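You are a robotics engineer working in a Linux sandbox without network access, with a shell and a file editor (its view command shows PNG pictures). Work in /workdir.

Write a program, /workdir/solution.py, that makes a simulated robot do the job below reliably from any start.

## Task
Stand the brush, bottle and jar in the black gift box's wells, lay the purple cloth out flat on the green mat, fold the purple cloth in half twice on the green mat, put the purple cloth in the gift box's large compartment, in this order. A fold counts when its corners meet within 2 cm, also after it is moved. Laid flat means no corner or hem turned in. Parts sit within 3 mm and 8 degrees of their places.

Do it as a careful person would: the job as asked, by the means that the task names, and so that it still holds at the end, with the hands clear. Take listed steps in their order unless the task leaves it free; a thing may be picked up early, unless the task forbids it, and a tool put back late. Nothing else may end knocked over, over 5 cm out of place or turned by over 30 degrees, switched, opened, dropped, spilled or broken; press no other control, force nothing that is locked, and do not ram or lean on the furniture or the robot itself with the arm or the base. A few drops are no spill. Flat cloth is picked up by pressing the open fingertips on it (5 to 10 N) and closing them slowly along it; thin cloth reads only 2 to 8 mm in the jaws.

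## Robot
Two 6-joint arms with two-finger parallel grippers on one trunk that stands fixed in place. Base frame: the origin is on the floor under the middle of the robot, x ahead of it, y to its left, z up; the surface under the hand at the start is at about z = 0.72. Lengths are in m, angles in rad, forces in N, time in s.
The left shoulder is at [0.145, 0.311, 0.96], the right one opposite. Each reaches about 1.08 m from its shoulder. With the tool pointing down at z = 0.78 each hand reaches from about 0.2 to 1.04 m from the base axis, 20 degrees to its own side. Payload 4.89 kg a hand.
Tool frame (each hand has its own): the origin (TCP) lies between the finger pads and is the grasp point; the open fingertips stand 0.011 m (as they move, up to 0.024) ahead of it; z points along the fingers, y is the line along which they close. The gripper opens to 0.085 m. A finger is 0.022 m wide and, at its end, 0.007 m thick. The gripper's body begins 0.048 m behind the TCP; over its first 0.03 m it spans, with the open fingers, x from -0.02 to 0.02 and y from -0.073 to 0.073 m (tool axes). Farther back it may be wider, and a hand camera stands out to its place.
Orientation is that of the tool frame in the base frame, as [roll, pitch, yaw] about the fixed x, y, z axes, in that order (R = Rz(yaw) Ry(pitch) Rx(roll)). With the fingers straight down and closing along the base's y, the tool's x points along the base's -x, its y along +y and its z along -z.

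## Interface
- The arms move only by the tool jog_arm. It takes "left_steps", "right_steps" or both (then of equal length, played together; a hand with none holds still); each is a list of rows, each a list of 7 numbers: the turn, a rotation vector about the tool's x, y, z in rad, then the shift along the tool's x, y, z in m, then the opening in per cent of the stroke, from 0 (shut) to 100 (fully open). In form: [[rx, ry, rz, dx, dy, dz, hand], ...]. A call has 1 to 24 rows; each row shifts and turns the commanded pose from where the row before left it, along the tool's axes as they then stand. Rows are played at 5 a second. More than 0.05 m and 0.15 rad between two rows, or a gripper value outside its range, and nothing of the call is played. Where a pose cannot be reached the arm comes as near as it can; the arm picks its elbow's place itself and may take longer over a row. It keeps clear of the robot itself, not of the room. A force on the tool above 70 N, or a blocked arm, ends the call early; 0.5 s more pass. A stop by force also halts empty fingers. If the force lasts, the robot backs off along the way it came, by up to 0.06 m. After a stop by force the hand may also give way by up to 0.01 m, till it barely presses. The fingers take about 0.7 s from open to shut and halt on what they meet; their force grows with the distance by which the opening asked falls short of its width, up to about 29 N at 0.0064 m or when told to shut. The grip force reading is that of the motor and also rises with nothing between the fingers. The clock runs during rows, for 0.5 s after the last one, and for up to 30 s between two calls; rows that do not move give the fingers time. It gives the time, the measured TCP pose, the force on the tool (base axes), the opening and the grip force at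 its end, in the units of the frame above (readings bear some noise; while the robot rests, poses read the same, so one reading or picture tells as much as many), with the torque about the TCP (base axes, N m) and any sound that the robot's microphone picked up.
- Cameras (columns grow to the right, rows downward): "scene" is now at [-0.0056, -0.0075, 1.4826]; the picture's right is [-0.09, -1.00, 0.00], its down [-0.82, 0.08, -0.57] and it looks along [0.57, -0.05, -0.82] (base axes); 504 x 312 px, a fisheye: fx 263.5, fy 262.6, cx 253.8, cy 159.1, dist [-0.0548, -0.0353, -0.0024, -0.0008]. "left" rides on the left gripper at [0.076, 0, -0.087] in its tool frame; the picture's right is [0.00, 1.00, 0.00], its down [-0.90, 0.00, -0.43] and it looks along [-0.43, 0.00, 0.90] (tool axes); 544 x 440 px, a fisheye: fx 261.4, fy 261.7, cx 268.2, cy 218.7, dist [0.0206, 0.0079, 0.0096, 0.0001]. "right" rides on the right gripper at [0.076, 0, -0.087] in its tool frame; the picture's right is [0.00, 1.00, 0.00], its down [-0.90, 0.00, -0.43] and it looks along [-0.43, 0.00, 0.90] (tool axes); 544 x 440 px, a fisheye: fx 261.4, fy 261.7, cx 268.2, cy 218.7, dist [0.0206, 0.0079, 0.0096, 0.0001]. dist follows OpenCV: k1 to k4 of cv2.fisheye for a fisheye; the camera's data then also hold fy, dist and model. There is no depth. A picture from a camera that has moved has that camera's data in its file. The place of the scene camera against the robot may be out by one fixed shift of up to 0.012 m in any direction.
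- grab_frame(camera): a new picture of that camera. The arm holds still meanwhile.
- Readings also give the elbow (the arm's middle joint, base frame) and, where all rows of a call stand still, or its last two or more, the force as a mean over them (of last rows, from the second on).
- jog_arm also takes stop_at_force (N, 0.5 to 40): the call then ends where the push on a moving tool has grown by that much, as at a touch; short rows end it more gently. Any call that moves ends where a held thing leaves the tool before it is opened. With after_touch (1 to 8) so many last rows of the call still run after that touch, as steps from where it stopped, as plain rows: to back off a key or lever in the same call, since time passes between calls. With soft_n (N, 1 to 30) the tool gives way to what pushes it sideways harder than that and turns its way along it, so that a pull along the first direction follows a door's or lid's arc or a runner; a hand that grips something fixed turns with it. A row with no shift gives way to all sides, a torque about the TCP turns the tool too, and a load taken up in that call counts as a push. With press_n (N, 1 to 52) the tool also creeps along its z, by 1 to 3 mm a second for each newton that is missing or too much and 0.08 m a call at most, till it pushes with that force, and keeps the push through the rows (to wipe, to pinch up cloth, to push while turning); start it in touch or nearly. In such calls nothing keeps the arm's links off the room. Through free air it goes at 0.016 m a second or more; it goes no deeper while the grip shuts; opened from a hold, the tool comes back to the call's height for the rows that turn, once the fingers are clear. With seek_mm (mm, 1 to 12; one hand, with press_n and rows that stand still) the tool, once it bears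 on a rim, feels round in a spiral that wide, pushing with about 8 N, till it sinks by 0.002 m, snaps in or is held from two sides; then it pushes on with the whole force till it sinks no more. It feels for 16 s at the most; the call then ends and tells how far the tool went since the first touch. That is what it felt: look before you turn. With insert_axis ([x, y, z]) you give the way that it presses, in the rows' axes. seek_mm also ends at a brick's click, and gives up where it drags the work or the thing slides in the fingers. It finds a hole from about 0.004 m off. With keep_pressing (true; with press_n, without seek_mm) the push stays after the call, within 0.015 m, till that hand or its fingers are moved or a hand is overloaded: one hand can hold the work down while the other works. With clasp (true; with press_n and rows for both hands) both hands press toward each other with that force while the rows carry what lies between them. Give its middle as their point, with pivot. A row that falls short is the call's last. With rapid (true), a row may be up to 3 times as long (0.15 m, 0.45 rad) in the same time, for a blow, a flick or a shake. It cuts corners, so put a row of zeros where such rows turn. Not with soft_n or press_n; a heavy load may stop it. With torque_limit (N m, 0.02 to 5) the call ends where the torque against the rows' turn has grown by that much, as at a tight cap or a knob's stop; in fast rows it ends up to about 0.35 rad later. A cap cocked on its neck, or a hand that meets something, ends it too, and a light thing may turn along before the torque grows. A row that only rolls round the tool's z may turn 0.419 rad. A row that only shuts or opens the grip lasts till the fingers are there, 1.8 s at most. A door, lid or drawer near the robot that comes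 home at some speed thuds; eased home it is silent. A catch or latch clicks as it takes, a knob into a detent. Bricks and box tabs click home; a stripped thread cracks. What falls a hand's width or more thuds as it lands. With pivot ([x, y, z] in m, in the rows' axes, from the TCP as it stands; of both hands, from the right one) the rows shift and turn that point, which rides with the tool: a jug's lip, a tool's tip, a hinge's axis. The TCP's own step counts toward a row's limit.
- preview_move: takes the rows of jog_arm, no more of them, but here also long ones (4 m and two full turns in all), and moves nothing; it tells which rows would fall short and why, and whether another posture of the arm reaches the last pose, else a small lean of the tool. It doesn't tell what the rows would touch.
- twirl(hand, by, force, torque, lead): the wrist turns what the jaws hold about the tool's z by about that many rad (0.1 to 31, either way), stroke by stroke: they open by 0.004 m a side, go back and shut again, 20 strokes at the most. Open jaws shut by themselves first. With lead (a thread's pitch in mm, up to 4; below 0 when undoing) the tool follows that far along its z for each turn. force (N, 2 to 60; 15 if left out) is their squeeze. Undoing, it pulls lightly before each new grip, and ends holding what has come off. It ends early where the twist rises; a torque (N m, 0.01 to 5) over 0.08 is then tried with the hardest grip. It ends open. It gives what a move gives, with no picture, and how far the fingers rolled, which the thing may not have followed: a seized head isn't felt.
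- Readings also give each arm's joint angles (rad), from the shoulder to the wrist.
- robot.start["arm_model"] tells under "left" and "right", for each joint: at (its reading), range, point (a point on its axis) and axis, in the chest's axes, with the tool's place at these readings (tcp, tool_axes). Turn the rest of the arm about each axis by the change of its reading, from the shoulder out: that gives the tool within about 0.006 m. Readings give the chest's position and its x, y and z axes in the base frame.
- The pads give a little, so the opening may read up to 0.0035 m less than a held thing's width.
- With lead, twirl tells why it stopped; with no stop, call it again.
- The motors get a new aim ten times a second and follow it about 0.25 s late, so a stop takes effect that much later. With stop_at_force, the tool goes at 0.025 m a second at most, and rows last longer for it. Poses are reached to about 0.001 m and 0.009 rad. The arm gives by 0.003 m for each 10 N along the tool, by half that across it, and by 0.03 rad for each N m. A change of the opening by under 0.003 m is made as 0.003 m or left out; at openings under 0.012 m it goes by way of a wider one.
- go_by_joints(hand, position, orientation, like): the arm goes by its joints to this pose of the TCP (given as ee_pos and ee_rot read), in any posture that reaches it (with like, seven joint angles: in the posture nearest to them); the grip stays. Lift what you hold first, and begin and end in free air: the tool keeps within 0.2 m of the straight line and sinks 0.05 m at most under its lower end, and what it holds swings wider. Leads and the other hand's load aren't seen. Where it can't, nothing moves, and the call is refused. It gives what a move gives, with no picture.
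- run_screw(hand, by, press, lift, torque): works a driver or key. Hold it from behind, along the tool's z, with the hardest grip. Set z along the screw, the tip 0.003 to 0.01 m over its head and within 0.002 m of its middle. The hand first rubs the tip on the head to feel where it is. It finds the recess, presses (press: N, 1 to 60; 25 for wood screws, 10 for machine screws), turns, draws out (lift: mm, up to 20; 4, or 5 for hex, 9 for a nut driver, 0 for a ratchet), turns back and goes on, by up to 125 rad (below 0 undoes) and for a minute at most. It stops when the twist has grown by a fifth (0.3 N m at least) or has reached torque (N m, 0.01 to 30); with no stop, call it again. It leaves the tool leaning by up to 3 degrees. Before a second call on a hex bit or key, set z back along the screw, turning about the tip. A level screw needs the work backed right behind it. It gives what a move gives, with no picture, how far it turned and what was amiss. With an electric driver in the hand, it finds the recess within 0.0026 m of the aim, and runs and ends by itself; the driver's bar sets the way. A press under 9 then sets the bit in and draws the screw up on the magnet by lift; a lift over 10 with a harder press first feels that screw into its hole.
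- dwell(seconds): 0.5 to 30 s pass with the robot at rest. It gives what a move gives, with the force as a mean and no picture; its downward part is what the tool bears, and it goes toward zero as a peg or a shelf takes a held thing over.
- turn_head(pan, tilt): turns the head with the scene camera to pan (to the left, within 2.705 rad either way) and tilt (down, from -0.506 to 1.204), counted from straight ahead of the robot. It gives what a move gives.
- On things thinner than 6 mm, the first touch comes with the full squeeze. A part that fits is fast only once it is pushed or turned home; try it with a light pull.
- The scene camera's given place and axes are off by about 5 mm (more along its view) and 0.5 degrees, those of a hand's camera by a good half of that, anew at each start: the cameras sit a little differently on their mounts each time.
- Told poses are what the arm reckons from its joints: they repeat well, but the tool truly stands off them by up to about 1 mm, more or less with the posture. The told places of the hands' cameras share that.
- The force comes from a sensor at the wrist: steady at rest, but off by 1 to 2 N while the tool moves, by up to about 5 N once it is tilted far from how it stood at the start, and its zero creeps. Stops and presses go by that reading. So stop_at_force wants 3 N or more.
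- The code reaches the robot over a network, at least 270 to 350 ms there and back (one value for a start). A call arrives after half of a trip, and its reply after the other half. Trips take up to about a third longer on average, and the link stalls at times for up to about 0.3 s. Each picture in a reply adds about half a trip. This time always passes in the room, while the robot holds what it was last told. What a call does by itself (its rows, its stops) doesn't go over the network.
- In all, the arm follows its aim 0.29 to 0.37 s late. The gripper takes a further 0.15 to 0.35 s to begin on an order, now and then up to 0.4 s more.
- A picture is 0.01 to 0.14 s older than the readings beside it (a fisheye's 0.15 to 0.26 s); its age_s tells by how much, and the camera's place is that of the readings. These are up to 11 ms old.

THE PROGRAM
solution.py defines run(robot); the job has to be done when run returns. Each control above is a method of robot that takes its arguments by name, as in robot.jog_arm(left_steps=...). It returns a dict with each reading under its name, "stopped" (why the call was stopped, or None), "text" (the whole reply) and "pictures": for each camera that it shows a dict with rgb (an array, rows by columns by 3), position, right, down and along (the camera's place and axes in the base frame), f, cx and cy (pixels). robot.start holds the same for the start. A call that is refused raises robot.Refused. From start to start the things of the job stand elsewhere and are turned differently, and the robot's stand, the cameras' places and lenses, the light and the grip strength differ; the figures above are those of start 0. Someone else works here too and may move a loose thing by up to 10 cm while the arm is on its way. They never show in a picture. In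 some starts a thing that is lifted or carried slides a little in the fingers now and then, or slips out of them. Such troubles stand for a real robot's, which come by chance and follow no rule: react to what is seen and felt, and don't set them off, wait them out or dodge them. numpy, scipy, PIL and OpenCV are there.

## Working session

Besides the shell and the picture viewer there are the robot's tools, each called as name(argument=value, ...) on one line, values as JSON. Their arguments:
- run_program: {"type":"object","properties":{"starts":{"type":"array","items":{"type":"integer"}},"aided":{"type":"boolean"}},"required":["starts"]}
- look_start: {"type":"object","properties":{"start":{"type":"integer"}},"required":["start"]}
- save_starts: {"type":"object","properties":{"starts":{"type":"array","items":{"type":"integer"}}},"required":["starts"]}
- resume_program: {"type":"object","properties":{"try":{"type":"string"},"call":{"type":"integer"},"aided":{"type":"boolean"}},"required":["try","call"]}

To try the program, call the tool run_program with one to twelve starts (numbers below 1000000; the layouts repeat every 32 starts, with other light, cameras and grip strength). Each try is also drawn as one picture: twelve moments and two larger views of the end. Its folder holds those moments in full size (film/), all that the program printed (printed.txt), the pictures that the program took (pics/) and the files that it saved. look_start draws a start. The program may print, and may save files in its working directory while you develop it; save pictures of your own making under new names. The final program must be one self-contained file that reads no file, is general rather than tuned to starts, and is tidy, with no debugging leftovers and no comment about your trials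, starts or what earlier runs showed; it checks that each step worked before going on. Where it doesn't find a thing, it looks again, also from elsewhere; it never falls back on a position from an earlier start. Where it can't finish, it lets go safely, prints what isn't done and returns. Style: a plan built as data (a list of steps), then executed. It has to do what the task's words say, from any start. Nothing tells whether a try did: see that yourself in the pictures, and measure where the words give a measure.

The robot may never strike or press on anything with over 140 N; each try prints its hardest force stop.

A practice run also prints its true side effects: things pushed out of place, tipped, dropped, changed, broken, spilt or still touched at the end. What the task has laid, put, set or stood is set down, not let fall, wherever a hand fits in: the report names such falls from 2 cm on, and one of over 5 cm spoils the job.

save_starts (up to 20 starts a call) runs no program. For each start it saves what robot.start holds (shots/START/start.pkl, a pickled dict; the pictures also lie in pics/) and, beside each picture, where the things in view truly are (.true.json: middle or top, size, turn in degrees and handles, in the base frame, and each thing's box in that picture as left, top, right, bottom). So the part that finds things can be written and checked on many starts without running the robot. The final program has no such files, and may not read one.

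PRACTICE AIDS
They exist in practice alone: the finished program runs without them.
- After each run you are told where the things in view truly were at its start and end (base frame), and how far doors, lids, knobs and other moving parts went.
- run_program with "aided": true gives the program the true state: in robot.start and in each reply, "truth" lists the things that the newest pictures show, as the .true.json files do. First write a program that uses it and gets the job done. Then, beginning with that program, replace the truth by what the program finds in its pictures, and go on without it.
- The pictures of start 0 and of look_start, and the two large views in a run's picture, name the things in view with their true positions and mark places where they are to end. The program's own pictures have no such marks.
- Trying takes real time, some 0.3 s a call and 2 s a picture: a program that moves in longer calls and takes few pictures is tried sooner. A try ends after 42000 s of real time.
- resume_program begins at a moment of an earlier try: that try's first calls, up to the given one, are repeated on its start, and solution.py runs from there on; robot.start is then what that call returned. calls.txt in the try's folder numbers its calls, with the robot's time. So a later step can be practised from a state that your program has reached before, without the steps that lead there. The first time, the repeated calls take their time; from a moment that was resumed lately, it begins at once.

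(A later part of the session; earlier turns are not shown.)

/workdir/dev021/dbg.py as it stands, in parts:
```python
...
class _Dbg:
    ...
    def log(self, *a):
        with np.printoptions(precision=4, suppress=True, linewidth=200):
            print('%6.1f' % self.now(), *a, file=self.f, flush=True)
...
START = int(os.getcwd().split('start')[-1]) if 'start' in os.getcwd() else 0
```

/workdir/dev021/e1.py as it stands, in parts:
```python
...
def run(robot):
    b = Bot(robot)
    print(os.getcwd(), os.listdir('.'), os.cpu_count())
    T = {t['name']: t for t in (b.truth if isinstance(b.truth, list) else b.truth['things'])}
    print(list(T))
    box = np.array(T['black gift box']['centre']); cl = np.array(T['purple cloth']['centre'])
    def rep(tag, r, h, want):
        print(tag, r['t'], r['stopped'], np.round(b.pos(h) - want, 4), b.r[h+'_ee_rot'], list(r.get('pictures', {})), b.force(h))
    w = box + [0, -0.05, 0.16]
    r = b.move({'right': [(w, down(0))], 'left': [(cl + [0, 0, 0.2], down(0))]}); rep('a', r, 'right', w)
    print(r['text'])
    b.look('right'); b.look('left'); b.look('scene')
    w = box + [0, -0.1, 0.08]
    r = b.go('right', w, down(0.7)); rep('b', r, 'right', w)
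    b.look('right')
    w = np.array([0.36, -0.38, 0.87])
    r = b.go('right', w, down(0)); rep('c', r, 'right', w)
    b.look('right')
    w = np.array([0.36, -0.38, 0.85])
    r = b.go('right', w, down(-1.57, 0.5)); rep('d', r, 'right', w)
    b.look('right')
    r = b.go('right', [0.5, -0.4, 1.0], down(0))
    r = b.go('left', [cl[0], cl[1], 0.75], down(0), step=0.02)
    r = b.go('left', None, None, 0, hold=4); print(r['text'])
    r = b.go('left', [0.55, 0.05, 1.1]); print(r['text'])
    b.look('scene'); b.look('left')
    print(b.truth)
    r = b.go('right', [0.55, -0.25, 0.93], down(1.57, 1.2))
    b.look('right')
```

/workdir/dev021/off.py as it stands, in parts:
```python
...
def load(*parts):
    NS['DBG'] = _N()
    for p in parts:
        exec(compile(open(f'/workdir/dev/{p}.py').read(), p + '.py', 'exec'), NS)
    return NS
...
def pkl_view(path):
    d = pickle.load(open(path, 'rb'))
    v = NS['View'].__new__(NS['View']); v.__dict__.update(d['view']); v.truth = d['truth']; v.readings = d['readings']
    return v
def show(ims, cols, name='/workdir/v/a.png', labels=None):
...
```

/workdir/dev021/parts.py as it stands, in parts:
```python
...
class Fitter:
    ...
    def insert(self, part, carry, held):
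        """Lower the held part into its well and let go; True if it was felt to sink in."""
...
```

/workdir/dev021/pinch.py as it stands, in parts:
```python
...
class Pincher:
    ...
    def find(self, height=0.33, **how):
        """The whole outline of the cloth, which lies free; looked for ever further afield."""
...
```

```bash
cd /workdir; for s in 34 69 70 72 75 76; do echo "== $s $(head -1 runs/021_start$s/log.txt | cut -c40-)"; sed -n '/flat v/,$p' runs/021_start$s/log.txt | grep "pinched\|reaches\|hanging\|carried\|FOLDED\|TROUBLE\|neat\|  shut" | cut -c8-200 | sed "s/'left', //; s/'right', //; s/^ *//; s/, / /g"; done
```

```text
== 34 0.0, 'edge': 0, 'lenient': True, 'run': 0.09, 'fold1': (0.052, 7, 0.026, 0.0045), 'fold2': (0.052, 10, 0.026, 0.0058)}
shut [([0.9 0.7 -0.1] 0.0032 0.0023) ([-0.7 -0.2 -1.2] 0.0018 0.0023)]
pinched v 68 [0.0023 0.0023] [[129 -151 -12] [127 143 -11] [-129 144 -7] [-129 -149 -15]]
reaches [129. 135. 130. 131.]
hanging v 69 [0.0023 0.0023] [[15 -145 -133] [11 143 -128] [-24 147 -124] [4 -141 -136]]
carried v 70 [0.0023 0.0023] [[-126 -153 -4] [-133 142 -4] [-131 144 5] [-131 -147 1]]
FOLDED1 [(9 [6 -5 -4]) (9 [0 -3 -9])]
shut [([-0.3 1.2 2.0] 0.0046 0.0035) ([0.1 0.7 2.2] 0.0039 0.0031)]
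pinched v 77 [0.0031 0.0035] [[-128 66 -17] [125 77 -17] [111 87 -6] [-118 73 -13]]
reaches [120. 126. 123. 121.]
hanging v 78 [0.0031 0.0035] [[0 58 -135] [0 64 -137] [16 85 -117] [-12 71 -118]]
carried v 79 [0.0031 0.0035] [[-134 58 -5] [-131 55 -6] [-107 82 -5] [-121 69 -1]]
FOLDED2 36 [[-12 -8 2] [-7 -11 1] [16 15 4] [2 3 7]]
FOLDED2 36 [[-11 -8 2] [-7 -11 1] [17 15 4] [2 3 6]]
neat False
shut [([0.5 0.4 2.3] 0.0073 0.0027)]
pinched3 v 90 [0.0027] [[-131 53 -19] [-126 51 -20] [-103 76 -18] [-117 65 -15]]
hanging3 v 91 [0.0027] [[-1 49 -140] [1 44 -140] [29 65 -122] [-7 56 -124]]
carried3 v 92 [0.0027] [[-139 46 -5] [-137 36 -4] [-120 64 -4] [-124 57 -1]]
FOLDED2 33 [[-9 -5 16] [-8 -15 17] [10 13 17] [7 6 19]]
FOLDED2 33 [[-9 -5 16] [-8 -15 17] [10 13 17] [7 6 19]]
neat False
== 69 0.0, 'edge': 0, 'lenient': True, 'run': 0.125, 'fold1': (0.046, 7, 0.026, 0.0045), 'fold2': (0.06, 10, 0.024, 0.0058)}
shut [([0.1 0.1 0.5] 0.0031 0.0021) ([0.1 -0.9 -0.4] 0.0024 0.0023)]
pinched v 81 [0.0021 0.0023] [[129 147 -14] [131 -143 -17] [-125 -147 -13] [-130 144 -14]]
reaches [131. 129. 128. 130.]
hanging v 82 [0.0021 0.0023] [[4 147 -133] [-6 -139 -136] [-14 -141 -132] [-6 145 -127]]
carried v 83 [0.0021 0.0023] [[-133 146 -4] [-128 -148 4] [-128 -148 6] [-134 143 2]]
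FOLDED1 [(7 [1 3 -6]) (1 [0 0 -1])]
shut [([-0.5 -0.6 -1.1] 0.0047 0.0057) ([0.1 1.0 1.1] 0.0048 0.0039)]
pinched v 90 [0.0039 0.0057] [[117 74 -18] [-113 74 -10] [-112 73 -9] [114 75 -12]]
reaches [118. 115. 116. 115.]
TROUBLE the fingers did not catch the line of the fold
FOLDED1 [(7 [1 3 -6]) (2 [-1 -1 -1])]
shut [([-0.1 -0.5 5.7] 0.0034 0.0068) ([-1.0 1.2 4.2] 0.0042 0.0039)]
pinched v 97 [0.0039 0.0065] [[115 76 -15] [-114 72 -7] [-115 70 -6] [112 76 -9]]
reaches [118. 115. 117. 115.]
hanging v 98 [0.0039 0.0065] [[-8 74 -122] [-19 70 -117] [-25 67 -116] [-2 72 -118]]
carried v 99 [0.0039 0.0065] [[-117 77 -5] [-116 74 6] [-118 72 7] [-109 78 -7]]
FOLDED2 18 [[-3 1 3] [-1 -1 15] [-2 -4 15] [6 4 1]]
FOLDED2 15 [[-2 1 4] [-3 -1 10] [-2 -3 12] [7 3 1]]
neat True
shut [([-0.2 0.4 -0.1] 0.0063 0.0083)]
pinched3 v 110 [0.0083] [[-122 75 -17] [-122 73 -10] [-115 73 -12] [-114 78 -20]]
hanging3 v 111 [0.0023] [[9 43 -159] [-2 41 -157] [-9 67 -113] [20 50 -143]]
carried3 v 112 [0.0029] [[-135 54 3] [-134 54 5] [-95 78 5] [-116 51 -8]]
FOLDED2 50 [[-16 -6 23] [-15 -5 25] [27 19 28] [4 -7 13]]
FOLDED2 50 [[-16 -6 23] [-15 -5 25] [27 19 28] [4 -7 13]]
neat True
TROUBLE there was no room to grip the brush
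TROUBLE the gift box could not be measured
TROUBLE the gift box could not be measured
TROUBLE the gift box could not be measured
== 70 0.0, 'edge': 1, 'lenient': True, 'run': 0.09, 'fold1': (0.046, 7, 0.026, 0.0045), 'fold2': (0.052, 10, 0.026, 0.0075)}
shut [([0.4 -0.6 0.0] 0.004 0.0024) ([0.0 0.4 0.1] 0.0025 0.0024)]
pinched v 107 [0.0024 0.0024] [[-132 146 -18] [-131 -146 -18] [131 -149 -17] [132 146 -17]]
reaches [127. 129. 130. 132.]
hanging v 108 [0.0024 0.0024] [[-2 145 -137] [7 -143 -133] [9 -150 -135] [4 145 -135]]
carried v 109 [0.0024 0.0024] [[-134 146 -3] [-133 -145 -2] [-133 -149 -4] [-132 148 -4]]
FOLDED1 [(3 [-3 -1 1]) (4 [0 4 2])]
shut [([0.6 -0.6 0.3] 0.0078 0.006) ([0.7 0.5 0.5] 0.0069 0.0032)]
pinched v 116 [0.0032 0.0041] [[129 75 -20] [-125 75 -19] [-132 75 -21] [131 73 -21]]
reaches [131. 128. 130. 131.]
hanging v 117 [0.0032 0.0041] [[3 79 -130] [-6 65 -131] [-3 62 -140] [0 69 -140]]
carried v 118 [0.0032 0.0052] [[-120 74 -9] [-131 66 -3] [-136 65 -7] [-133 62 -9]]
FOLDED2 17 [[9 6 1] [0 -1 7] [-5 -2 4] [-3 -4 1]]
FOLDED2 17 [[9 6 1] [0 -1 7] [-5 -2 3] [-3 -4 1]]
neat True
shut [([-0.3 -1.7 2.3] 0.0057 0.0108)]
pinched3 v 129 [0.0108] [[-111 71 -19] [-118 63 -13] [-124 62 -16] [-124 61 -19]]
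hanging3 v 130 [0.0108] [[21 59 -139] [6 46 -130] [16 37 -136] [17 36 -143]]
carried3 v 131 [0.0108] [[-129 66 -5] [-126 57 -2] [-130 54 -3] [-131 47 -6]]
FOLDED2 19 [[0 10 15] [4 1 17] [-1 -2 17] [-3 -9 14]]
FOLDED2 19 [[0 9 15] [4 2 17] [-1 -2 17] [-3 -9 14]]
neat True
== 72 0.0, 'edge': 0, 'lenient': True, 'run': 0.09, 'fold1': (0.052, 7, 0.026, 0.0045), 'fold2': (0.052, 10, 0.026, 0.0058)}
shut [([0.1 0.4 0.5] 0.0025 0.0025) ([-0.3 0.7 0.0] 0.0027 0.0025)]
pinched v 72 [0.0025 0.0025] [[-132 146 -17] [-128 -143 -11] [130 -144 -15] [128 147 -16]]
reaches [131. 130. 128. 133.]
hanging v 73 [0.0025 0.0025] [[0 146 -133] [-7 -140 -133] [5 -147 -133] [5 143 -133]]
carried v 74 [0.0025 0.0025] [[-133 147 2] [-132 -142 5] [-131 -148 -4] [-130 146 -1]]
FOLDED1 [(3 [-1 1 3]) (11 [-2 6 9])]
shut [([-0.1 1.3 0.9] 0.0053 0.0047) ([-0.5 -0.6 0.7] 0.004 0.0058)]
pinched v 81 [0.0047 0.0043] [[116 81 -10] [-129 58 -8] [-143 54 -18] [115 81 -13]]
reaches [129. 117. 120. 137.]
TROUBLE the fingers did not catch the line of the fold
FOLDED1 [(4 [0 2 3]) (17 [-2 14 10])]
shut [([0.0 0.9 4.6] 0.0043 0.0047) ([0.8 -1.2 4.7] 0.0035 0.0101)]
pinched v 88 [0.0097 0.0043] [[113 86 -9] [-112 77 -5] [-129 75 -15] [117 83 -13]]
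reaches [126. 119. 119. 127.]
hanging v 89 [0.0097 0.0043] [[5 88 -115] [-23 81 -109] [-16 75 -132] [-3 88 -114]]
carried v 90 [0.0097 0.0043] [[-106 93 -6] [-112 81 9] [-129 83 -5] [-114 93 -5]]
FOLDED2 25 [[9 6 1] [3 -5 16] [-14 -5 2] [1 5 2]]
FOLDED2 26 [[10 6 1] [3 -5 15] [-14 -5 1] [1 5 3]]
neat False
shut [([-1.2 0.6 3.8] 0.0064 0.0061)]
pinched3 v 101 [0.0036] [[-108 76 -20] [-112 65 -6] [-130 62 -20] [-116 75 -18]]
hanging3 v 102 [0.0036] [[19 46 -137] [1 60 -106] [-5 57 -134] [14 44 -135]]
carried3 v 103 [0.004] [[-122 64 -8] [-107 70 4] [-133 62 -6] [-129 65 -6]]
FOLDED2 33 [[-1 -1 13] [20 6 25] [-10 -4 16] [-8 -1 16]]
FOLDED2 32 [[-1 -1 13] [19 5 24] [-10 -3 16] [-8 -1 16]]
neat True
== 75 0.0, 'edge': 0, 'lenient': True, 'run': 0.09, 'fold1': (0.046, 7, 0.026, 0.0045), 'fold2': (0.06, 10, 0.024, 0.0058)}
shut [([-0.1 0.8 -0.3] 0.0026 0.0024) ([-0.7 -0.1 0.5] 0.0016 0.0019)]
pinched v 90 [0.0024 0.0019] [[130 -149 -9] [131 145 -12] [-133 145 -14] [-131 -147 -15]]
reaches [134. 129. 130. 131.]
hanging v 91 [0.0024 0.0019] [[19 -149 -132] [-3 144 -134] [-7 150 -127] [10 -132 -136]]
carried v 92 [0.0019 0.0019] [[-127 -154 -3] [-135 144 -3] [-135 146 2] [-132 -143 -3]]
FOLDED1 [(11 [5 -10 0]) (4 [0 -2 -4])]
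shut [([-0.5 0.8 0.5] 0.0039 0.0051) ([0.3 -0.1 2.1] 0.0047 0.0051)]
pinched v 99 [0.0049 0.0051] [[-127 67 -17] [114 77 -17] [116 77 -12] [-113 71 -17]]
reaches [119. 118. 118. 119.]
hanging v 100 [0.0049 0.0049] [[2 72 -121] [10 72 -118] [15 73 -119] [2 78 -93]]
carried v 101 [0.0057 0.0057] [[-124 73 -8] [-115 71 -8] [-105 79 -8] [-108 78 -6]]
FOLDED2 20 [[-12 -2 1] [-2 -4 1] [8 4 1] [6 2 3]]
FOLDED2 20 [[-11 -2 1] [-2 -4 1] [8 4 1] [6 2 3]]
neat True
shut [([-1.8 1.0 1.3] 0.0063 0.0076)]
pinched3 v 112 [0.0076] [[-131 72 -20] [-121 71 -20] [-112 77 -20] [-111 75 -17]]
hanging3 v 113 [0.0032] [[-12 67 -140] [30 58 -136] [33 48 -139] [-18 79 -99]]
carried3 v 114 [0.0041] [[-130 63 -13] [-128 52 -12] [-89 45 -8] [-92 88 -13]]
FOLDED2 52 [[-20 1 13] [-19 -11 14] [21 -17 17] [18 27 13]]
FOLDED2 53 [[-21 1 13] [-19 -10 14] [21 -17 16] [19 26 13]]
neat True
== 76 0.0, 'edge': 1, 'lenient': True, 'run': 0.09, 'fold1': (0.046, 7, 0.026, 0.0045), 'fold2': (0.052, 10, 0.026, 0.0075)}
shut [([-0.1 -0.4 -0.6] 0.0027 0.002) ([0.1 0.6 0.0] 0.0043 0.002)]
pinched v 74 [0.002 0.002] [[-130 151 -10] [-129 -142 -9] [132 -145 -10] [130 147 -16]]
reaches [134. 128. 130. 132.]
hanging v 75 [0.002 0.002] [[28 -145 -127] [11 139 -135] [-16 144 -133] [-1 -145 -134]]
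carried v 76 [0.002 0.002] [[-129 -154 -3] [-132 142 -3] [-133 145 8] [-132 -147 1]]
FOLDED1 [(10 [4 -8 -4]) (13 [2 -3 -12])]
shut [([-0.5 -0.9 -0.9] 0.0075 0.004) ([1.2 1.1 0.8] 0.0073 0.0036)]
pinched v 83 [0.004 0.0036] [[-130 76 -21] [128 72 -21] [127 74 -10] [-111 83 -19]]
reaches [135. 128. 131. 136.]
hanging v 84 [0.004 0.0036] [[-13 -69 -136] [-13 -68 -137] [-17 -80 -121] [15 -85 -117]]
carried v 85 [0.004 0.0036] [[-134 -69 -5] [-135 -67 -5] [-125 -76 5] [-109 -82 -8]]
FOLDED2 31 [[-7 5 5] [-9 7 5] [0 -2 15] [16 -9 1]]
FOLDED2 31 [[-7 5 4] [-9 7 4] [0 -3 10] [17 -9 1]]
neat True
shut [([-1.0 -1.0 9.9] 0.0092 0.004)]
pinched3 v 96 [0.0023] [[-136 -64 -17] [-138 -61 -16] [-128 -72 -11] [-113 -78 -20]]
hanging3 v 97 [0.0023] [[-6 -71 -141] [-4 -62 -144] [-7 -69 -132] [21 -68 -136]]
carried3 v 98 [0.0036] [[-137 -72 -6] [-141 -66 -6] [-132 -72 0] [-128 -74 -11]]
FOLDED2 16 [[-3 -1 18] [-6 5 17] [2 -1 24] [7 -4 13]]
FOLDED2 16 [[-3 0 18] [-6 5 17] [2 -1 23] [7 -4 13]]
neat True
```

```bash
cd /workdir && for s in 78 79 81 84; do echo "== $s $(head -1 runs/021_start$s/log.txt | cut -c70-)"; sed -n '/flat v/,$p' runs/021_start$s/log.txt | grep "pinched\|reaches\|hanging\|carried\|FOLDED\|TROUBLE\|SHORT" | cut -c8-200 | sed "s/'left', //; s/'right', //; s/^ *//; s/, / /g" | uniq | head -32; done
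```

```text
== 78 e, 'run': 0.125, 'fold1': (0.052, 7, 0.026, 0.0045), 'fold2': (0.052, 10, 0.026, 0.0058)}
pinched v 84 [0.0024 0.0024] [[131 -150 -12] [131 144 -16] [-125 148 -11] [-132 -149 -15]]
reaches [131. 124. 129. 131.]
hanging v 85 [0.0024 0.0024] [[-33 149 -125] [-17 -141 -135] [-7 -145 -131] [-3 147 -135]]
carried v 86 [0.0024 0.0024] [[-133 150 5] [-134 -144 5] [-127 -148 -4] [-134 149 -4]]
FOLDED1 [(9 [1 1 9]) (12 [-8 4 8])]
pinched v 93 [0.0044 0.0048] [[114 92 -12] [-114 84 -14] [-129 77 -19] [128 80 -19]]
reaches [128. 127. 131. 126.]
hanging v 94 [0.0044 0.0048] [[-27 -88 -116] [37 -59 -113] [16 -71 -136] [-14 -69 -139]]
carried v 95 [0.0044 0.0048] [[-113 -96 -1] [-91 -71 -8] [-124 -81 -7] [-132 -75 -6]]
FOLDED2 41 [[1 -14 10] [24 9 1] [-9 0 1] [-17 5 3]]
FOLDED2 41 [[0 -14 8] [25 9 1] [-8 0 1] [-17 5 3]]
pinched3 v 106 [0.002] [[-97 -100 -19] [-95 -63 -19] [-130 -72 -17] [-136 -67 -17]]
hanging3 v 107 [0.002] [[-59 -67 -100] [16 -20 -148] [72 -1 -228] [-26 79 -230]]
carried3 v 108 [0.002] [[-99 -94 19] [-140 -26 -6] [-100 -5 -6] [-198 66 1]]
FOLDED2 188 [[36 -78 38] [-7 -12 13] [34 11 13] [-63 79 10]]
FOLDED2 204 [[40 -80 39] [-6 -16 13] [35 8 13] [-69 88 1]]
TROUBLE the purple cloth does not lie wholly in the compartment
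FOLDED2 204 [[40 -80 39] [-6 -16 13] [35 8 13] [-69 88 1]]
pinched3 v 121 [0.002] [[-123 -81 7] [-120 -4 -19] [-74 -7 -19] [-113 101 -22]]
hanging3 v 122 [0.002] [[-38 -14 -141] [1 -63 -163] [23 31 -202] [-25 27 -189]]
carried3 v 123 [0.002] [[-144 -60 20] [-137 -63 8] [-185 43 3] [-177 21 36]]
FOLDED2 117 [[16 -45 36] [23 -49 24] [-22 59 16] [-17 34 54]]
TROUBLE the purple cloth does not lie wholly in the compartment
FOLDED2 117 [[16 -45 36] [23 -49 24] [-22 59 16] [-17 34 54]]
pinched3 v 136 [0.004] [[-39 -71 -7] [-40 -55 -4] [-126 12 1] [-83 -12 39]]
hanging3 v 137 [0.004] [[-34 -58 -31] [37 24 -196] [-3 -40 -134] [-63 -9 -82]]
carried3 v 138 [0.004] [[-16 -89 5] [-134 0 -10] [-129 -59 -4] [-96 -25 11]]
FOLDED2 127 [[66 -33 26] [-37 39 13] [-29 -20 19] [1 15 32]]
FOLDED2 127 [[66 -33 26] [-37 39 13] [-29 -21 17] [1 15 32]]
== 79 e, 'run': 0.09, 'fold1': (0.052, 7, 0.026, 0.0045), 'fold2': (0.046, 10, 0.026, 0.0058)}
pinched v 108 [0.0024 0.0024] [[126 -143 -17] [111 149 -12] [-138 143 -17] [-129 -149 -14]]
reaches [116. 136. 133. 128.]
TROUBLE the fingers did not catch the line of the fold
TROUBLE the purple cloth no longer lies flat on the mat
SHORT {'left': (array([ 0.656 -0.256  0.913  0.083  0.194  0.013]) array([ 0.674 -0.276  0.812  0.082  0.199  0.016])) 'right': (array([ 0.927 -0.254  0.824  0.081 -0.004  0.  
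TROUBLE an arm was held up on its way
pinched v 119 [0.0027 0.0024] [[118 -147 -15] [115 148 -10] [-116 149 -15] [-117 -149 -12]]
reaches [116. 113. 117. 119.]
hanging v 120 [0.0027 0.0024] [[15 -139 -130] [18 149 -114] [9 147 -118] [-1 -145 -120]]
carried v 121 [0.0027 0.0024] [[-116 -146 -3] [-113 151 -4] [-121 146 -3] [-116 -151 1]]
FOLDED1 [(14 [5 -10 -7]) (25 [-24 -9 0])]
pinched v 128 [0.0048 0.0036] [[-130 70 -18] [130 75 -18] [131 61 -16] [-114 77 -12]]
reaches [128. 129. 131. 125.]
hanging v 129 [0.0044 0.0036] [[-7 67 -138] [-5 67 -139] [2 57 -133] [-11 72 -121]]
carried v 130 [0.0036 0.0036] [[-133 75 -3] [-131 73 -5] [-114 76 -8] [-115 81 2]]
FOLDED2 19 [[-9 -1 5] [-8 -3 4] [10 0 1] [8 5 11]]
FOLDED2 20 [[-10 -1 5] [-8 -3 3] [10 -1 1] [8 5 10]]
pinched3 v 141 [0.0027] [[-130 68 -16] [-128 66 -17] [-112 69 -20] [-111 74 -9]]
hanging3 v 142 [0.0027] [[3 64 -135] [6 69 -133] [12 65 -131] [-9 60 -118]]
carried3 v 143 [0.0027] [[-129 69 -3] [-124 72 -4] [-122 70 -7] [-117 62 0]]
FOLDED2 20 [[-7 -1 16] [-4 2 16] [-1 0 13] [12 -2 21]]
FOLDED2 20 [[-8 -1 16] [-3 2 15] [0 0 13] [11 -2 21]]
== 81 e, 'run': 0.09, 'fold1': (0.046, 7, 0.026, 0.0045), 'fold2': (0.06, 10, 0.024, 0.0058)}
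pinched v 73 [0.0023 0.0023] [[-128 -152 -13] [130 -142 -10] [127 149 -14] [-130 144 -15]]
reaches [135. 130. 129. 130.]
hanging v 74 [0.0023 0.0023] [[-18 -147 -133] [3 -137 -134] [-5 146 -131] [-18 146 -127]]
carried v 75 [0.0023 0.0023] [[-131 -151 0] [-128 -146 -4] [-129 146 -4] [-133 144 0]]
FOLDED1 [(7 [-3 -5 4]) (5 [-3 -2 4])]
pinched v 82 [0.0052 0.004] [[-116 76 -13] [-113 73 -18] [127 61 -18] [117 69 -14]]
reaches [118. 116. 122. 121.]
hanging v 83 [0.0052 0.004] [[-25 74 -116] [-13 70 -119] [-2 75 -121] [11 78 -111]]
carried v 84 [0.0052 0.004] [[-115 76 -3] [-107 75 -7] [-103 77 -7] [-85 83 -7]]
FOLDED2 36 [[-15 -3 5] [-6 -2 1] [1 -1 1] [20 6 1]]
FOLDED2 35 [[-15 -3 4] [-6 -3 1] [2 0 1] [19 5 1]]
pinched3 v 95 [0.0059] [[-120 70 -13] [-114 72 -19] [-107 75 -19] [-90 80 -19]]
hanging3 v 96 [0.0036] [[-20 75 -112] [2 64 -127] [17 63 -127] [30 65 -116]]
carried3 v 97 [0.0036] [[-118 66 -1] [-120 62 -6] [-117 63 -7] [-102 70 -7]]
FOLDED2 21 [[-3 2 20] [-6 -4 14] [-4 -2 13] [13 4 13]]
== 84 e, 'run': 0.125, 'fold1': (0.046, 7, 0.026, 0.0045), 'fold2': (0.052, 10, 0.026, 0.0075)}
pinched v 76 [0.0025 0.0025] [[131 149 -14] [-129 142 -15] [-132 -150 -16] [130 -146 -12]]
reaches [131. 129. 130. 130.]
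hanging v 77 [0.002 0.0025] [[5 149 -133] [-13 145 -127] [8 -147 -135] [11 -141 -135]]
carried v 78 [0.002 0.0025] [[-132 149 -3] [-132 143 2] [-133 -150 -3] [-128 -147 -3]]
FOLDED1 [(8 [1 6 -5]) (5 [3 4 -1])]
pinched v 85 [0.0055 0.0053] [[131 75 -20] [126 75 -15] [-133 74 -19] [-130 72 -20]]
reaches [130. 130. 130. 133.]
hanging v 86 [0.0053 0.0053] [[3 68 -142] [9 68 -134] [-13 72 -136] [-3 64 -141]]
carried v 87 [0.0055 0.006] [[-131 72 -8] [-122 75 -8] [-135 77 -6] [-135 73 -7]]
FOLDED2 12 [[-2 -3 1] [8 1 1] [-3 3 3] [-4 -2 2]]
FOLDED2 13 [[-1 -3 1] [8 1 1] [-3 3 2] [-4 -2 2]]
pinched3 v 98 [0.0035] [[-129 68 -21] [-119 71 -21] [-129 73 -20] [-132 68 -20]]
hanging3 v 99 [0.0035] [[2 66 -142] [6 64 -138] [-18 72 -136] [-4 61 -141]]
carried3 v 100 [0.0035] [[-134 70 -4] [-133 68 -6] [-137 71 -2] [-137 66 -4]]
FOLDED2 14 [[-2 -1 14] [0 -2 13] [6 7 17] [-4 -4 15]]
FOLDED2 14 [[-2 -1 15] [0 -2 13] [6 7 16] [-4 -4 15]]
```

```bash
cd /workdir && for s in 34 64 69 70 72 73 75 76 78 79 81 84; do echo "$s: $(grep STEP runs/021_start$s/log.txt | awk '{printf "%s/%s ", $1, $NF}')"; done; cat t/pv.py; grep -h "press (10" runs/021_start{70,76,84,34,78,72}/log.txt | cut -c8- | sed "s/'left', //; s/'right', //; s/^ *//; s/, / /g"
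```

```text
34: 0.0/0 9.2/24 87.7/217 180.2/436 256.0/670 326.1/890 551.1/2916 616.1/3277 697.9/3721 773.1/4141 
64: 0.0/0 10.0/32 84.3/221 198.8/553 274.6/788 392.6/1246 
69: 0.0/0 10.3/26 86.8/216 145.6/339 238.3/620 337.4/959 418.2/1211 623.4/2659 686.4/3006 751.9/3511 858.2/4180 953.0/4636 1033.4/4863 1131.0/5148 1225.1/5422 
70: 0.0/0 11.1/34 88.8/229 181.2/433 246.4/635 280.3/730 323.2/850 480.9/1373 552.7/1577 642.9/1905 906.2/3636 968.4/4053 1071.8/4651 1170.4/5288 
72: 0.0/0 10.0/31 86.4/230 182.0/452 253.2/678 326.1/915 636.0/3429 711.7/3906 748.5/4196 852.6/4751 950.9/5392 
73: 0.0/0 10.6/28 88.4/220 216.3/568 290.4/790 369.3/1059 
75: 0.0/0 9.8/31 88.1/231 219.8/606 290.0/825 400.3/1255 823.4/4409 885.6/4796 973.6/5498 1086.0/5966 
76: 0.0/0 10.6/34 90.6/233 184.0/456 256.0/686 327.2/908 717.5/4320 781.8/4689 881.4/5577 982.4/5960 
78: 0.0/0 10.5/28 89.7/220 144.0/335 200.8/498 285.2/752 359.9/998 433.4/1234 616.8/2753 687.5/3122 787.6/3720 888.9/4178 970.4/4569 1064.2/5262 
79: 0.0/0 9.1/24 85.8/215 151.8/352 238.2/625 324.1/875 412.7/1174 484.1/1397 574.2/1681 806.6/3413 859.0/3730 866.5/3751 923.5/3958 941.4/3994 1003.7/4305 1096.4/4914 1210.4/5526 
81: 0.0/0 10.4/27 87.7/215 184.0/438 275.5/754 367.9/1092 610.0/2944 676.4/3278 789.7/4060 897.0/4527 
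84: 0.0/0 9.7/29 85.4/229 184.8/472 256.8/699 347.1/1005 570.4/2571 634.6/2902 733.8/3421 845.5/3957 
import sys; sys.path.insert(0,'/workdir/dev')
from off import *
N=load('core','things')
ims=[];labs=[]
for a in sys.argv[2:]:
    r,s,n=a.split(':'); v=pkl_view(f'/workdir/runs/{r}_start{s}/d/v{int(n):03d}.pkl'); ims.append(v.rgb); labs.append(a)
show(ims,int(sys.argv[1]),labels=labs)
press (10 0.026 0.0075) [([1.1 -1.1 3.5] [0.18 0.17 0.03] 0.0047 0.026) ([-1.7 1.2 10.8] [0.04 0.05 0.03] 0.0035 0.0265)]
press (10 0.026 0.0075) [([-0.2 -0.1 9.7] [0.11 -0.07 0.01] 0.004 0.0257) ([-0.1 1.3 10.8] [-0.19 0.25 -0.01] 0.0039 0.0241)]
press (10 0.026 0.0075) [([-0.4 -0.2 10.5] [-0.09 -0.09 -0.03] 0.0048 0.0255) ([-1.9 0.9 10.2] [0.15 0.13 -0.01] 0.0034 0.0253)]
press (10 0.026 0.0058) [([-0.8 -2.0 10.0] [-0.08 0.05 -0.02] 0.0034 0.0254) ([0.6 1.7 10.4] [-0.04 0.01 -0.01] 0.0041 0.0257)]
press (10 0.026 0.0058) [([0.8 -0.4 7.5] [0.13 0.04 -0.03] 0.0042 0.0248) ([-1.9 -2.4 11.7] [0.12 0.1 0.0] 0.0031 0.0252)]
press (10 0.026 0.0058) [([-2.5 0.4 10.6] [-0.16 0.27 0.0] 0.0038 0.0259) ([-0.9 -0.6 9.7] [-0.09 0.01 0.05] 0.0034 0.0252)]
press (10 0.026 0.0029) [([-1.9 0.0 10.4] [-0.11 0.13 0.0] 0.0039 0.0256) ([-0.4 -0.9 10.2] [-0.04 -0.05 0.04] 0.0032 0.0256)]
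```

```bash
cd /workdir && cat > t/crop.py <<'EOF'
"""crop.py COLS x0 y0 x1 y1 SCALE RUN:START:VIEW..."""
import sys; sys.path.insert(0,'/workdir/dev')
from off import *
N=load('core','things')
x0,y0,x1,y1=map(int,sys.argv[2:6]); k=float(sys.argv[6]); ims=[];labs=[]
for a in sys.argv[7:]:
    r,s,n=a.split(':'); v=pkl_view(f'/workdir/runs/{r}_start{s}/d/v{int(n):03d}.pkl')
    im=v.rgb[y0:y1,x0:x1].astype(float); im=np.clip(im*(150/np.percentile(im,80)),0,255)
    ims.append(cv2.resize(im,None,fx=k,fy=k,interpolation=cv2.INTER_CUBIC).clip(0,255)); labs.append(a)
show(ims,int(sys.argv[1]),labels=labs)
EOF
python t/crop.py 3 0 60 544 380 1 021:70:114 021:70:115 021:76:81 021:76:82 021:84:83 021:84:84 021:78:91 021:78:92 021:34:75
```

```text
(960, 1632, 3)
```

View /workdir/v/a.png

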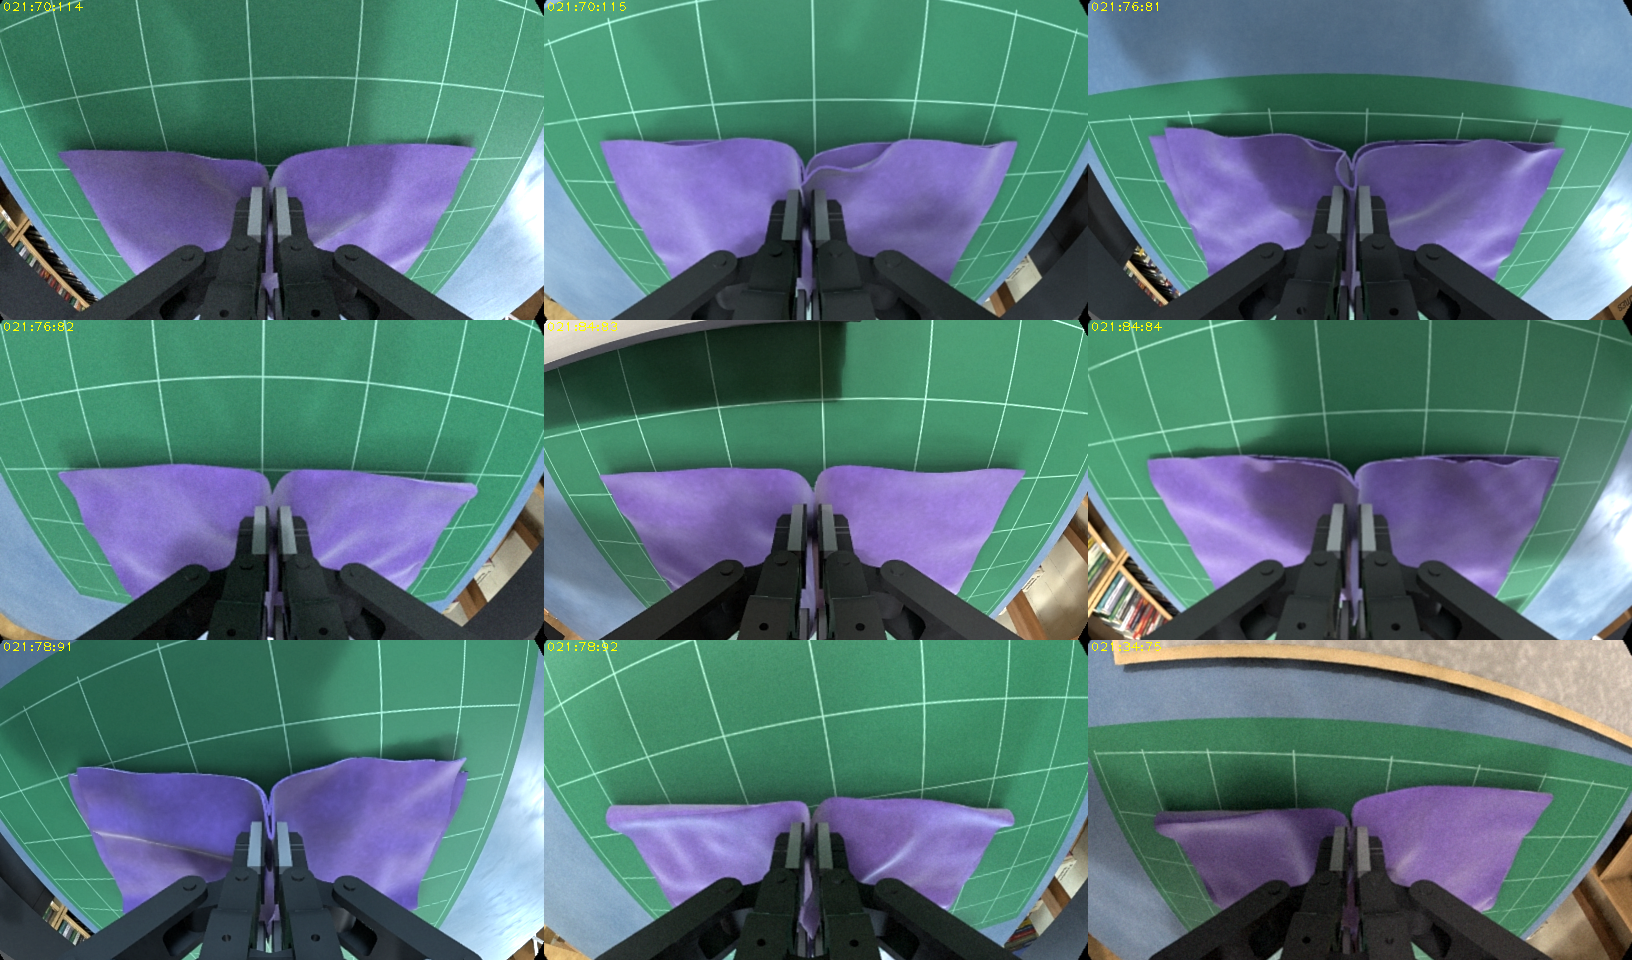

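```bash
cd /workdir && for d in runs/021_start* runs/020_start*; do python - $d <<'EOF'
import sys,re
t=open(sys.argv[1]+'/log.txt').read()
m=re.search(r'folded1 v (\d+) open \S+ top (\d+)',t)
if m:
    r=t[m.end():]; seen=re.search(r'seen \S+ (\[.*?\])',r)[1]; p=re.search(r'pinched v (\d+) (.*)',r); h=re.search(r'hanging v \d+ \[.*?\] (.*)',r); f=re.search(r'FOLDED2 (\d+)',r)
    lean=re.findall(r'lean \[array\((.*?)\), array\((.*?)\)\]',t[:m.start()])[-1]
    print(sys.argv[1][5:],'v',m[1],'top',m[2],seen,'pv',p[1],'hang',[c[2] for c in eval(h[1])],'F2',f[1],'lean1',[x.replace(' ','') for x in lean])
EOF
done; python t/crop.py 4 40 120 504 300 0.85 021:69:88 021:69:89 021:72:79 021:72:80 021:75:97 021:75:98 021:79:126 021:79:127 021:81:80 021:81:81 021:34:75 021:34:76
```

```text
021_start34 v 72 top 15 [139 289 147 289] pv 77 hang [-135, -137, -117, -118] F2 36 lean1 ['[-0.01,-0.05]', '[0.01,0.]']
021_start69 v 85 top 13 [145 291 146 295] pv 90 hang [-122, -117, -116, -118] F2 18 lean1 ['[0.,0.]', '[0.01,0.]']
021_start70 v 111 top 10 [293 146 294 146] pv 116 hang [-130, -131, -140, -140] F2 17 lean1 ['[-0.,0.]', '[-0.,0.01]']
021_start72 v 76 top 16 [295 142 293 145] pv 81 hang [-115, -109, -132, -114] F2 25 lean1 ['[-0.,-0.]', '[0.,-0.01]']
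021_start75 v 94 top 13 [144 291 147 293] pv 99 hang [-121, -118, -119, -93] F2 20 lean1 ['[-0.01,-0.]', '[-0.,0.]']
021_start76 v 78 top 14 [146 296 143 295] pv 83 hang [-136, -137, -121, -117] F2 31 lean1 ['[-0.,-0.]', '[0.,-0.]']
021_start78 v 88 top 13 [291 143 292 145] pv 93 hang [-116, -113, -136, -139] F2 41 lean1 ['[-0.01,-0.]', '[0.,0.]']
021_start79 v 123 top 15 [302 139 285 146] pv 128 hang [-138, -139, -133, -121] F2 19 lean1 ['[-0.01,-0.2]', '[-0.,-0.]']
021_start81 v 77 top 14 [146 295 145 289] pv 82 hang [-116, -119, -121, -111] F2 36 lean1 ['[-0.,-0.01]', '[-0.,-0.]']
021_start84 v 80 top 12 [290 143 294 147] pv 85 hang [-142, -134, -136, -141] F2 12 lean1 ['[-0.01,-0.]', '[0.,-0.]']
020_start33 v 83 top 11 [288 145 296 147] pv 88 hang [-125, -133, -134, -123] F2 24 lean1 ['[0.,0.]', '[-0.,0.]']
020_start35 v 95 top 12 [144 292 146 293] pv 100 hang [-133, -134, -135, -119] F2 34 lean1 ['[-0.,-0.]', '[0.,0.]']
020_start36 v 73 top 13 [288 145 299 146] pv 78 hang [-117, -123, -135, -133] F2 31 lean1 ['[0.,0.]', '[0.,-0.]']
020_start39 v 73 top 13 [144 292 143 296] pv 78 hang [-140, -138, -126, -127] F2 36 lean1 ['[-0.,-0.]', '[-0.,-0.]']
020_start42 v 82 top 15 [144 293 144 291] pv 87 hang [-126, -128, -134, -126] F2 29 lean1 ['[-0.01,0.]', '[-0.,-0.]']
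020_start45 v 81 top 15 [146 297 146 287] pv 86 hang [-135, -135, -125, -109] F2 64 lean1 ['[-0.,0.]', '[-0.01,-0.]']
020_start50 v 74 top 16 [146 297 143 291] pv 79 hang [-131, -127, -127, -135] F2 55 lean1 ['[-0.,0.]', '[0.,-0.]']
020_start57 v 87 top 16 [144 290 142 290] pv 92 hang [-156, -130, -131, -159] F2 85 lean1 ['[0.,0.]', '[-0.01,-0.]']
020_start63 v 77 top 15 [146 298 143 293] pv 82 hang [-134, -141, -141, -130] F2 22 lean1 ['[0.,-0.01]', '[-0.,0.]']
(459, 1576, 3)
```

View /workdir/v/a.png

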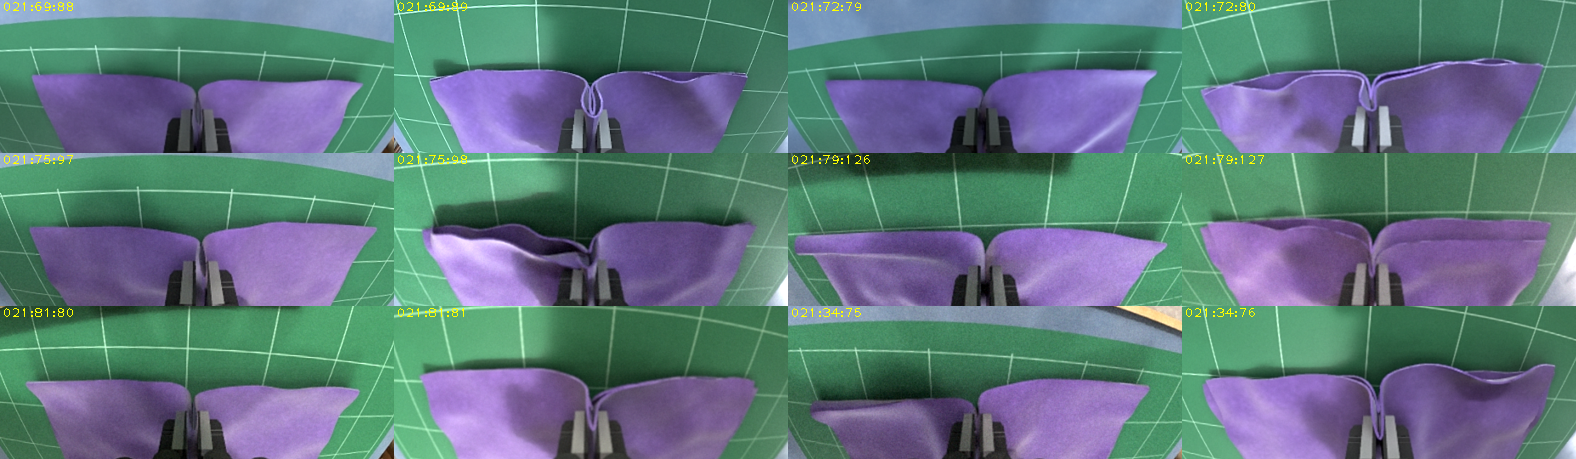

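```bash
cd /workdir && grep -n "LAYS" -A9 dev019/e14.py | head -40; grep -n "def lay_doubled" -A32 dev019/fold.py | grep -v "# dbg" | cut -c1-170; cat t/l19.py | head -30
```

```text
86:    def lay_doubled(self, width, low, sequel):
87-        """Lift the cloth by the ridge that the hands hold, and lay it on the mat with that fold ahead."""
88-        arms, hands = self.arms, self.hands
89-        now = {hand: arms.pose(hand) for hand in HANDS}
90-        poses = {hand: pose(hands.fingertips(hand), TABLE + 0.028, q[3], unit(q[4:]) * min(length(q[4:]), 0.16)) for hand, q in now.items()}
91-        ends, lead, hands.seen_at = self.best_laying(poses, width, sequel)
92-        turn = ends["left"][3] - poses["left"][3]
93-        first = {hand: q[:2] - lead * (self.HANG + self.RUN + 0.02) for hand, q in ends.items()}
94-        between, goal, legs = *(np.mean([q[:2] for q in each.values()], 0) for each in (poses, first)), []
95-        for share in np.linspace(0, 1, 2 + int(abs(turn) / 0.15)):
96-            spin = turned(UP * turn * share)[:2, :2]
97-            legs.append({hand: hands.reaching(hand, between + share * (goal - between) + spin @ (q[:2] - between), self.HANG + 0.045,
98-                                              q[3] + share * turn, spin @ q[4:]) for hand, q in poses.items()})
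99-        hands.carry(legs, step=0.025, rest=2)
101-        for name in V["lays"]:
102-            run, tilt, wipe, step = LAYS[name]
103-            h = self.HANG
104-            tilted = {hand: hands.reaching(hand, q[:2], low, q[3], q[4:] - lead * tilt) for hand, q in ends.items()}
105-            if tilt and any(length(q[4:]) > 0.68 or q[2] > TABLE + 0.034 for q in tilted.values()) or tilt and (hands.awkward(tilted) > 2.4 or arms.apart(tilted) < 0.
106-                tilt, name = 0.0, name + "0"
107-            path = [(h + run + 0.02, h + 0.025), (h + run, h - 0.006), (0.9 * h + 0.55 * run, 0.9 * h), (0.6 * h + 0.25 * run, 0.6 * h),
108-                    (0.045 + 0.1 * run, 0.028), (0.022, low + 0.002), (0.0, low)]
109-            legs = [{hand: hands.reaching(hand, q[:2] - lead * back, height, q[3], q[4:] - lead * tilt * min(1, 1.3 * max(0, 1 - height / h)))
110-                     for hand, q in ends.items()} for back, height in path]
111-            hands.carry(legs[:1], rest=2)
112-            hands.carry(legs[1:], step=step)
113-            if wipe:
114-                hands.touch_down(HANDS, 3)
115-                arms.play({hand: [(shifted(arms.pose(hand), lead * by), 0.0) for by in (0, 0, 0.005, 0.01, 0.015)] for hand in HANDS}, press_n=2)
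117-            if name[0] != V["lays"][-1]:
118-                hands.carry([{hand: shifted(q, z=0.02) for hand, q in leg.items()} for leg in legs[3::-1]], step=0.04)
import sys
exec(open('/workdir/t/mock.py').read().split("if __name__")[0])
n=int(sys.argv[1]); T,r,room=setup(n); H=Pincher(room); S=Spreader(H); F=Folder(H)
for p in PARTS: room.parts[p.name]=Fitter(room).seat(p)
c=S.mat_spot(); pin=H.easiest([Pinch(c+s*0.123*room.left,room.out,0.04) for s in (1,-1)]); cost,P=H.best_poses(pin)
poses={h:pose(pin[h].place,TABLE+0.028,P[h][3],P[h][4:]) for h in HANDS}; print(cost,poses)
between=c
for turn in np.linspace(-np.pi/2,np.pi/2,7):
  for side in (1,-1):
    spin=turned(UP*turn)[:2,:2]; lead=side*spin@leftward(unit(poses['left'][:2]-between)); best=(99,)
    corners = np.array([a * SIDE / 4 * lead + b * SIDE / 2 * leftward(lead) for a in (1, -1) for b in (1, -1)])
    for off in itertools.product(np.linspace(-0.12,0,5),np.linspace(-0.12,0.12,9)):
        spot=room.spot(*off); a=25*max(0.03-room.within_mat(spot+corners),0); b=40*max(0.03-room.free_from(spot-lead*0.05,lead,(SIDE/4+0.07,SIDE/2)),0)
        if a+b>1.5: continue
        ends={h:pose(spot+lead*(F.HANG-SIDE/4)+spin@(q[:2]-between),q[2],q[3]+turn,spin@q[4:]) for h,q in poses.items()}
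        k=[a,b,H.awkward(ends),0.5*H.awkward({h:shifted(q,-lead*0.228,F.HANG) for h,q in ends.items()}),sum(max(room.arms.within_reach(h,q)[4:]@lead,0) for h,q in ends.items()),min(F.across(spot,lead),9)]
        best=min(best,(round(sum(k),2),np.round(k,2).tolist(),np.round(off,2).tolist()))
    print(round(turn,2),lead.round(2),best)
```

```bash
cd /workdir && grep -n "^LAYS" -A3 dev019/*.py | cut -c1-260; python - <<'EOF'
import glob,re
for d in sorted(glob.glob('/workdir/runs/019_*')):
    t=open(d+'/log.txt').read(); i=t.find('FOLDED1')
    if i<0: continue
    out=[]
    for m in re.finditer(r'(hanging|carried\w*) v \d+ \[.*?\] (\[\[.*)',t[i:]):
        c=eval(m[2]); 
        if m[1]=='carried3' : break
        out.append(m[1].replace('carried','')+str([x[2] if m[1]=='hanging' else x[0] for x in c]).replace(' ',''))
    print(d[-2:],*out[:7])
EOF
```

```text
dev019/fold.py:4:LAYS = dict(A=(0.03, 0.0, False, 0.025), B=(0.1, 0.0, False, 0.025), C=(0.1, 0.55, False, 0.025), D=(0.1, 0.0, True, 0.025), F=(0.1, 0.0, False, 0.049), G=(0.03, 0.55, False, 0.025))
dev019/fold.py-5-
dev019/fold.py-6-
dev019/fold.py-7-class Folder:
t0
20 hanging[-137,-129,-91,-133] C0[-132,-120,-99,-135] D[-132,-123,-96,-136] A[-134,-124,-101,-137] B[-133,-123,-93,-136]
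23
t3 hanging[-131,-130,-137,-137] B[-130,-118,-126,-133] C[-129,-126,-132,-134] D[-129,-119,-127,-132] A[-129,-119,-130,-130]
31 hanging[-114,-115,-135,-133] G0[-92,-116,-130,-124] F[-113,-116,-132,-129] B[-115,-117,-133,-132] D[-113,-114,-131,-131]
t4 hanging[-159,-156,-128,-116] C0[-163,-153,-121,-120] D[-158,-158,-126,-121] A[-158,-159,-127,-120] B[-158,-160,-126,-120]
t9 hanging[-137,-127,-128,-135] F[-130,-123,-121,-130] G[-133,-123,-116,-134] D[-129,-118,-117,-128] B[-133,-124,-120,-132]
```

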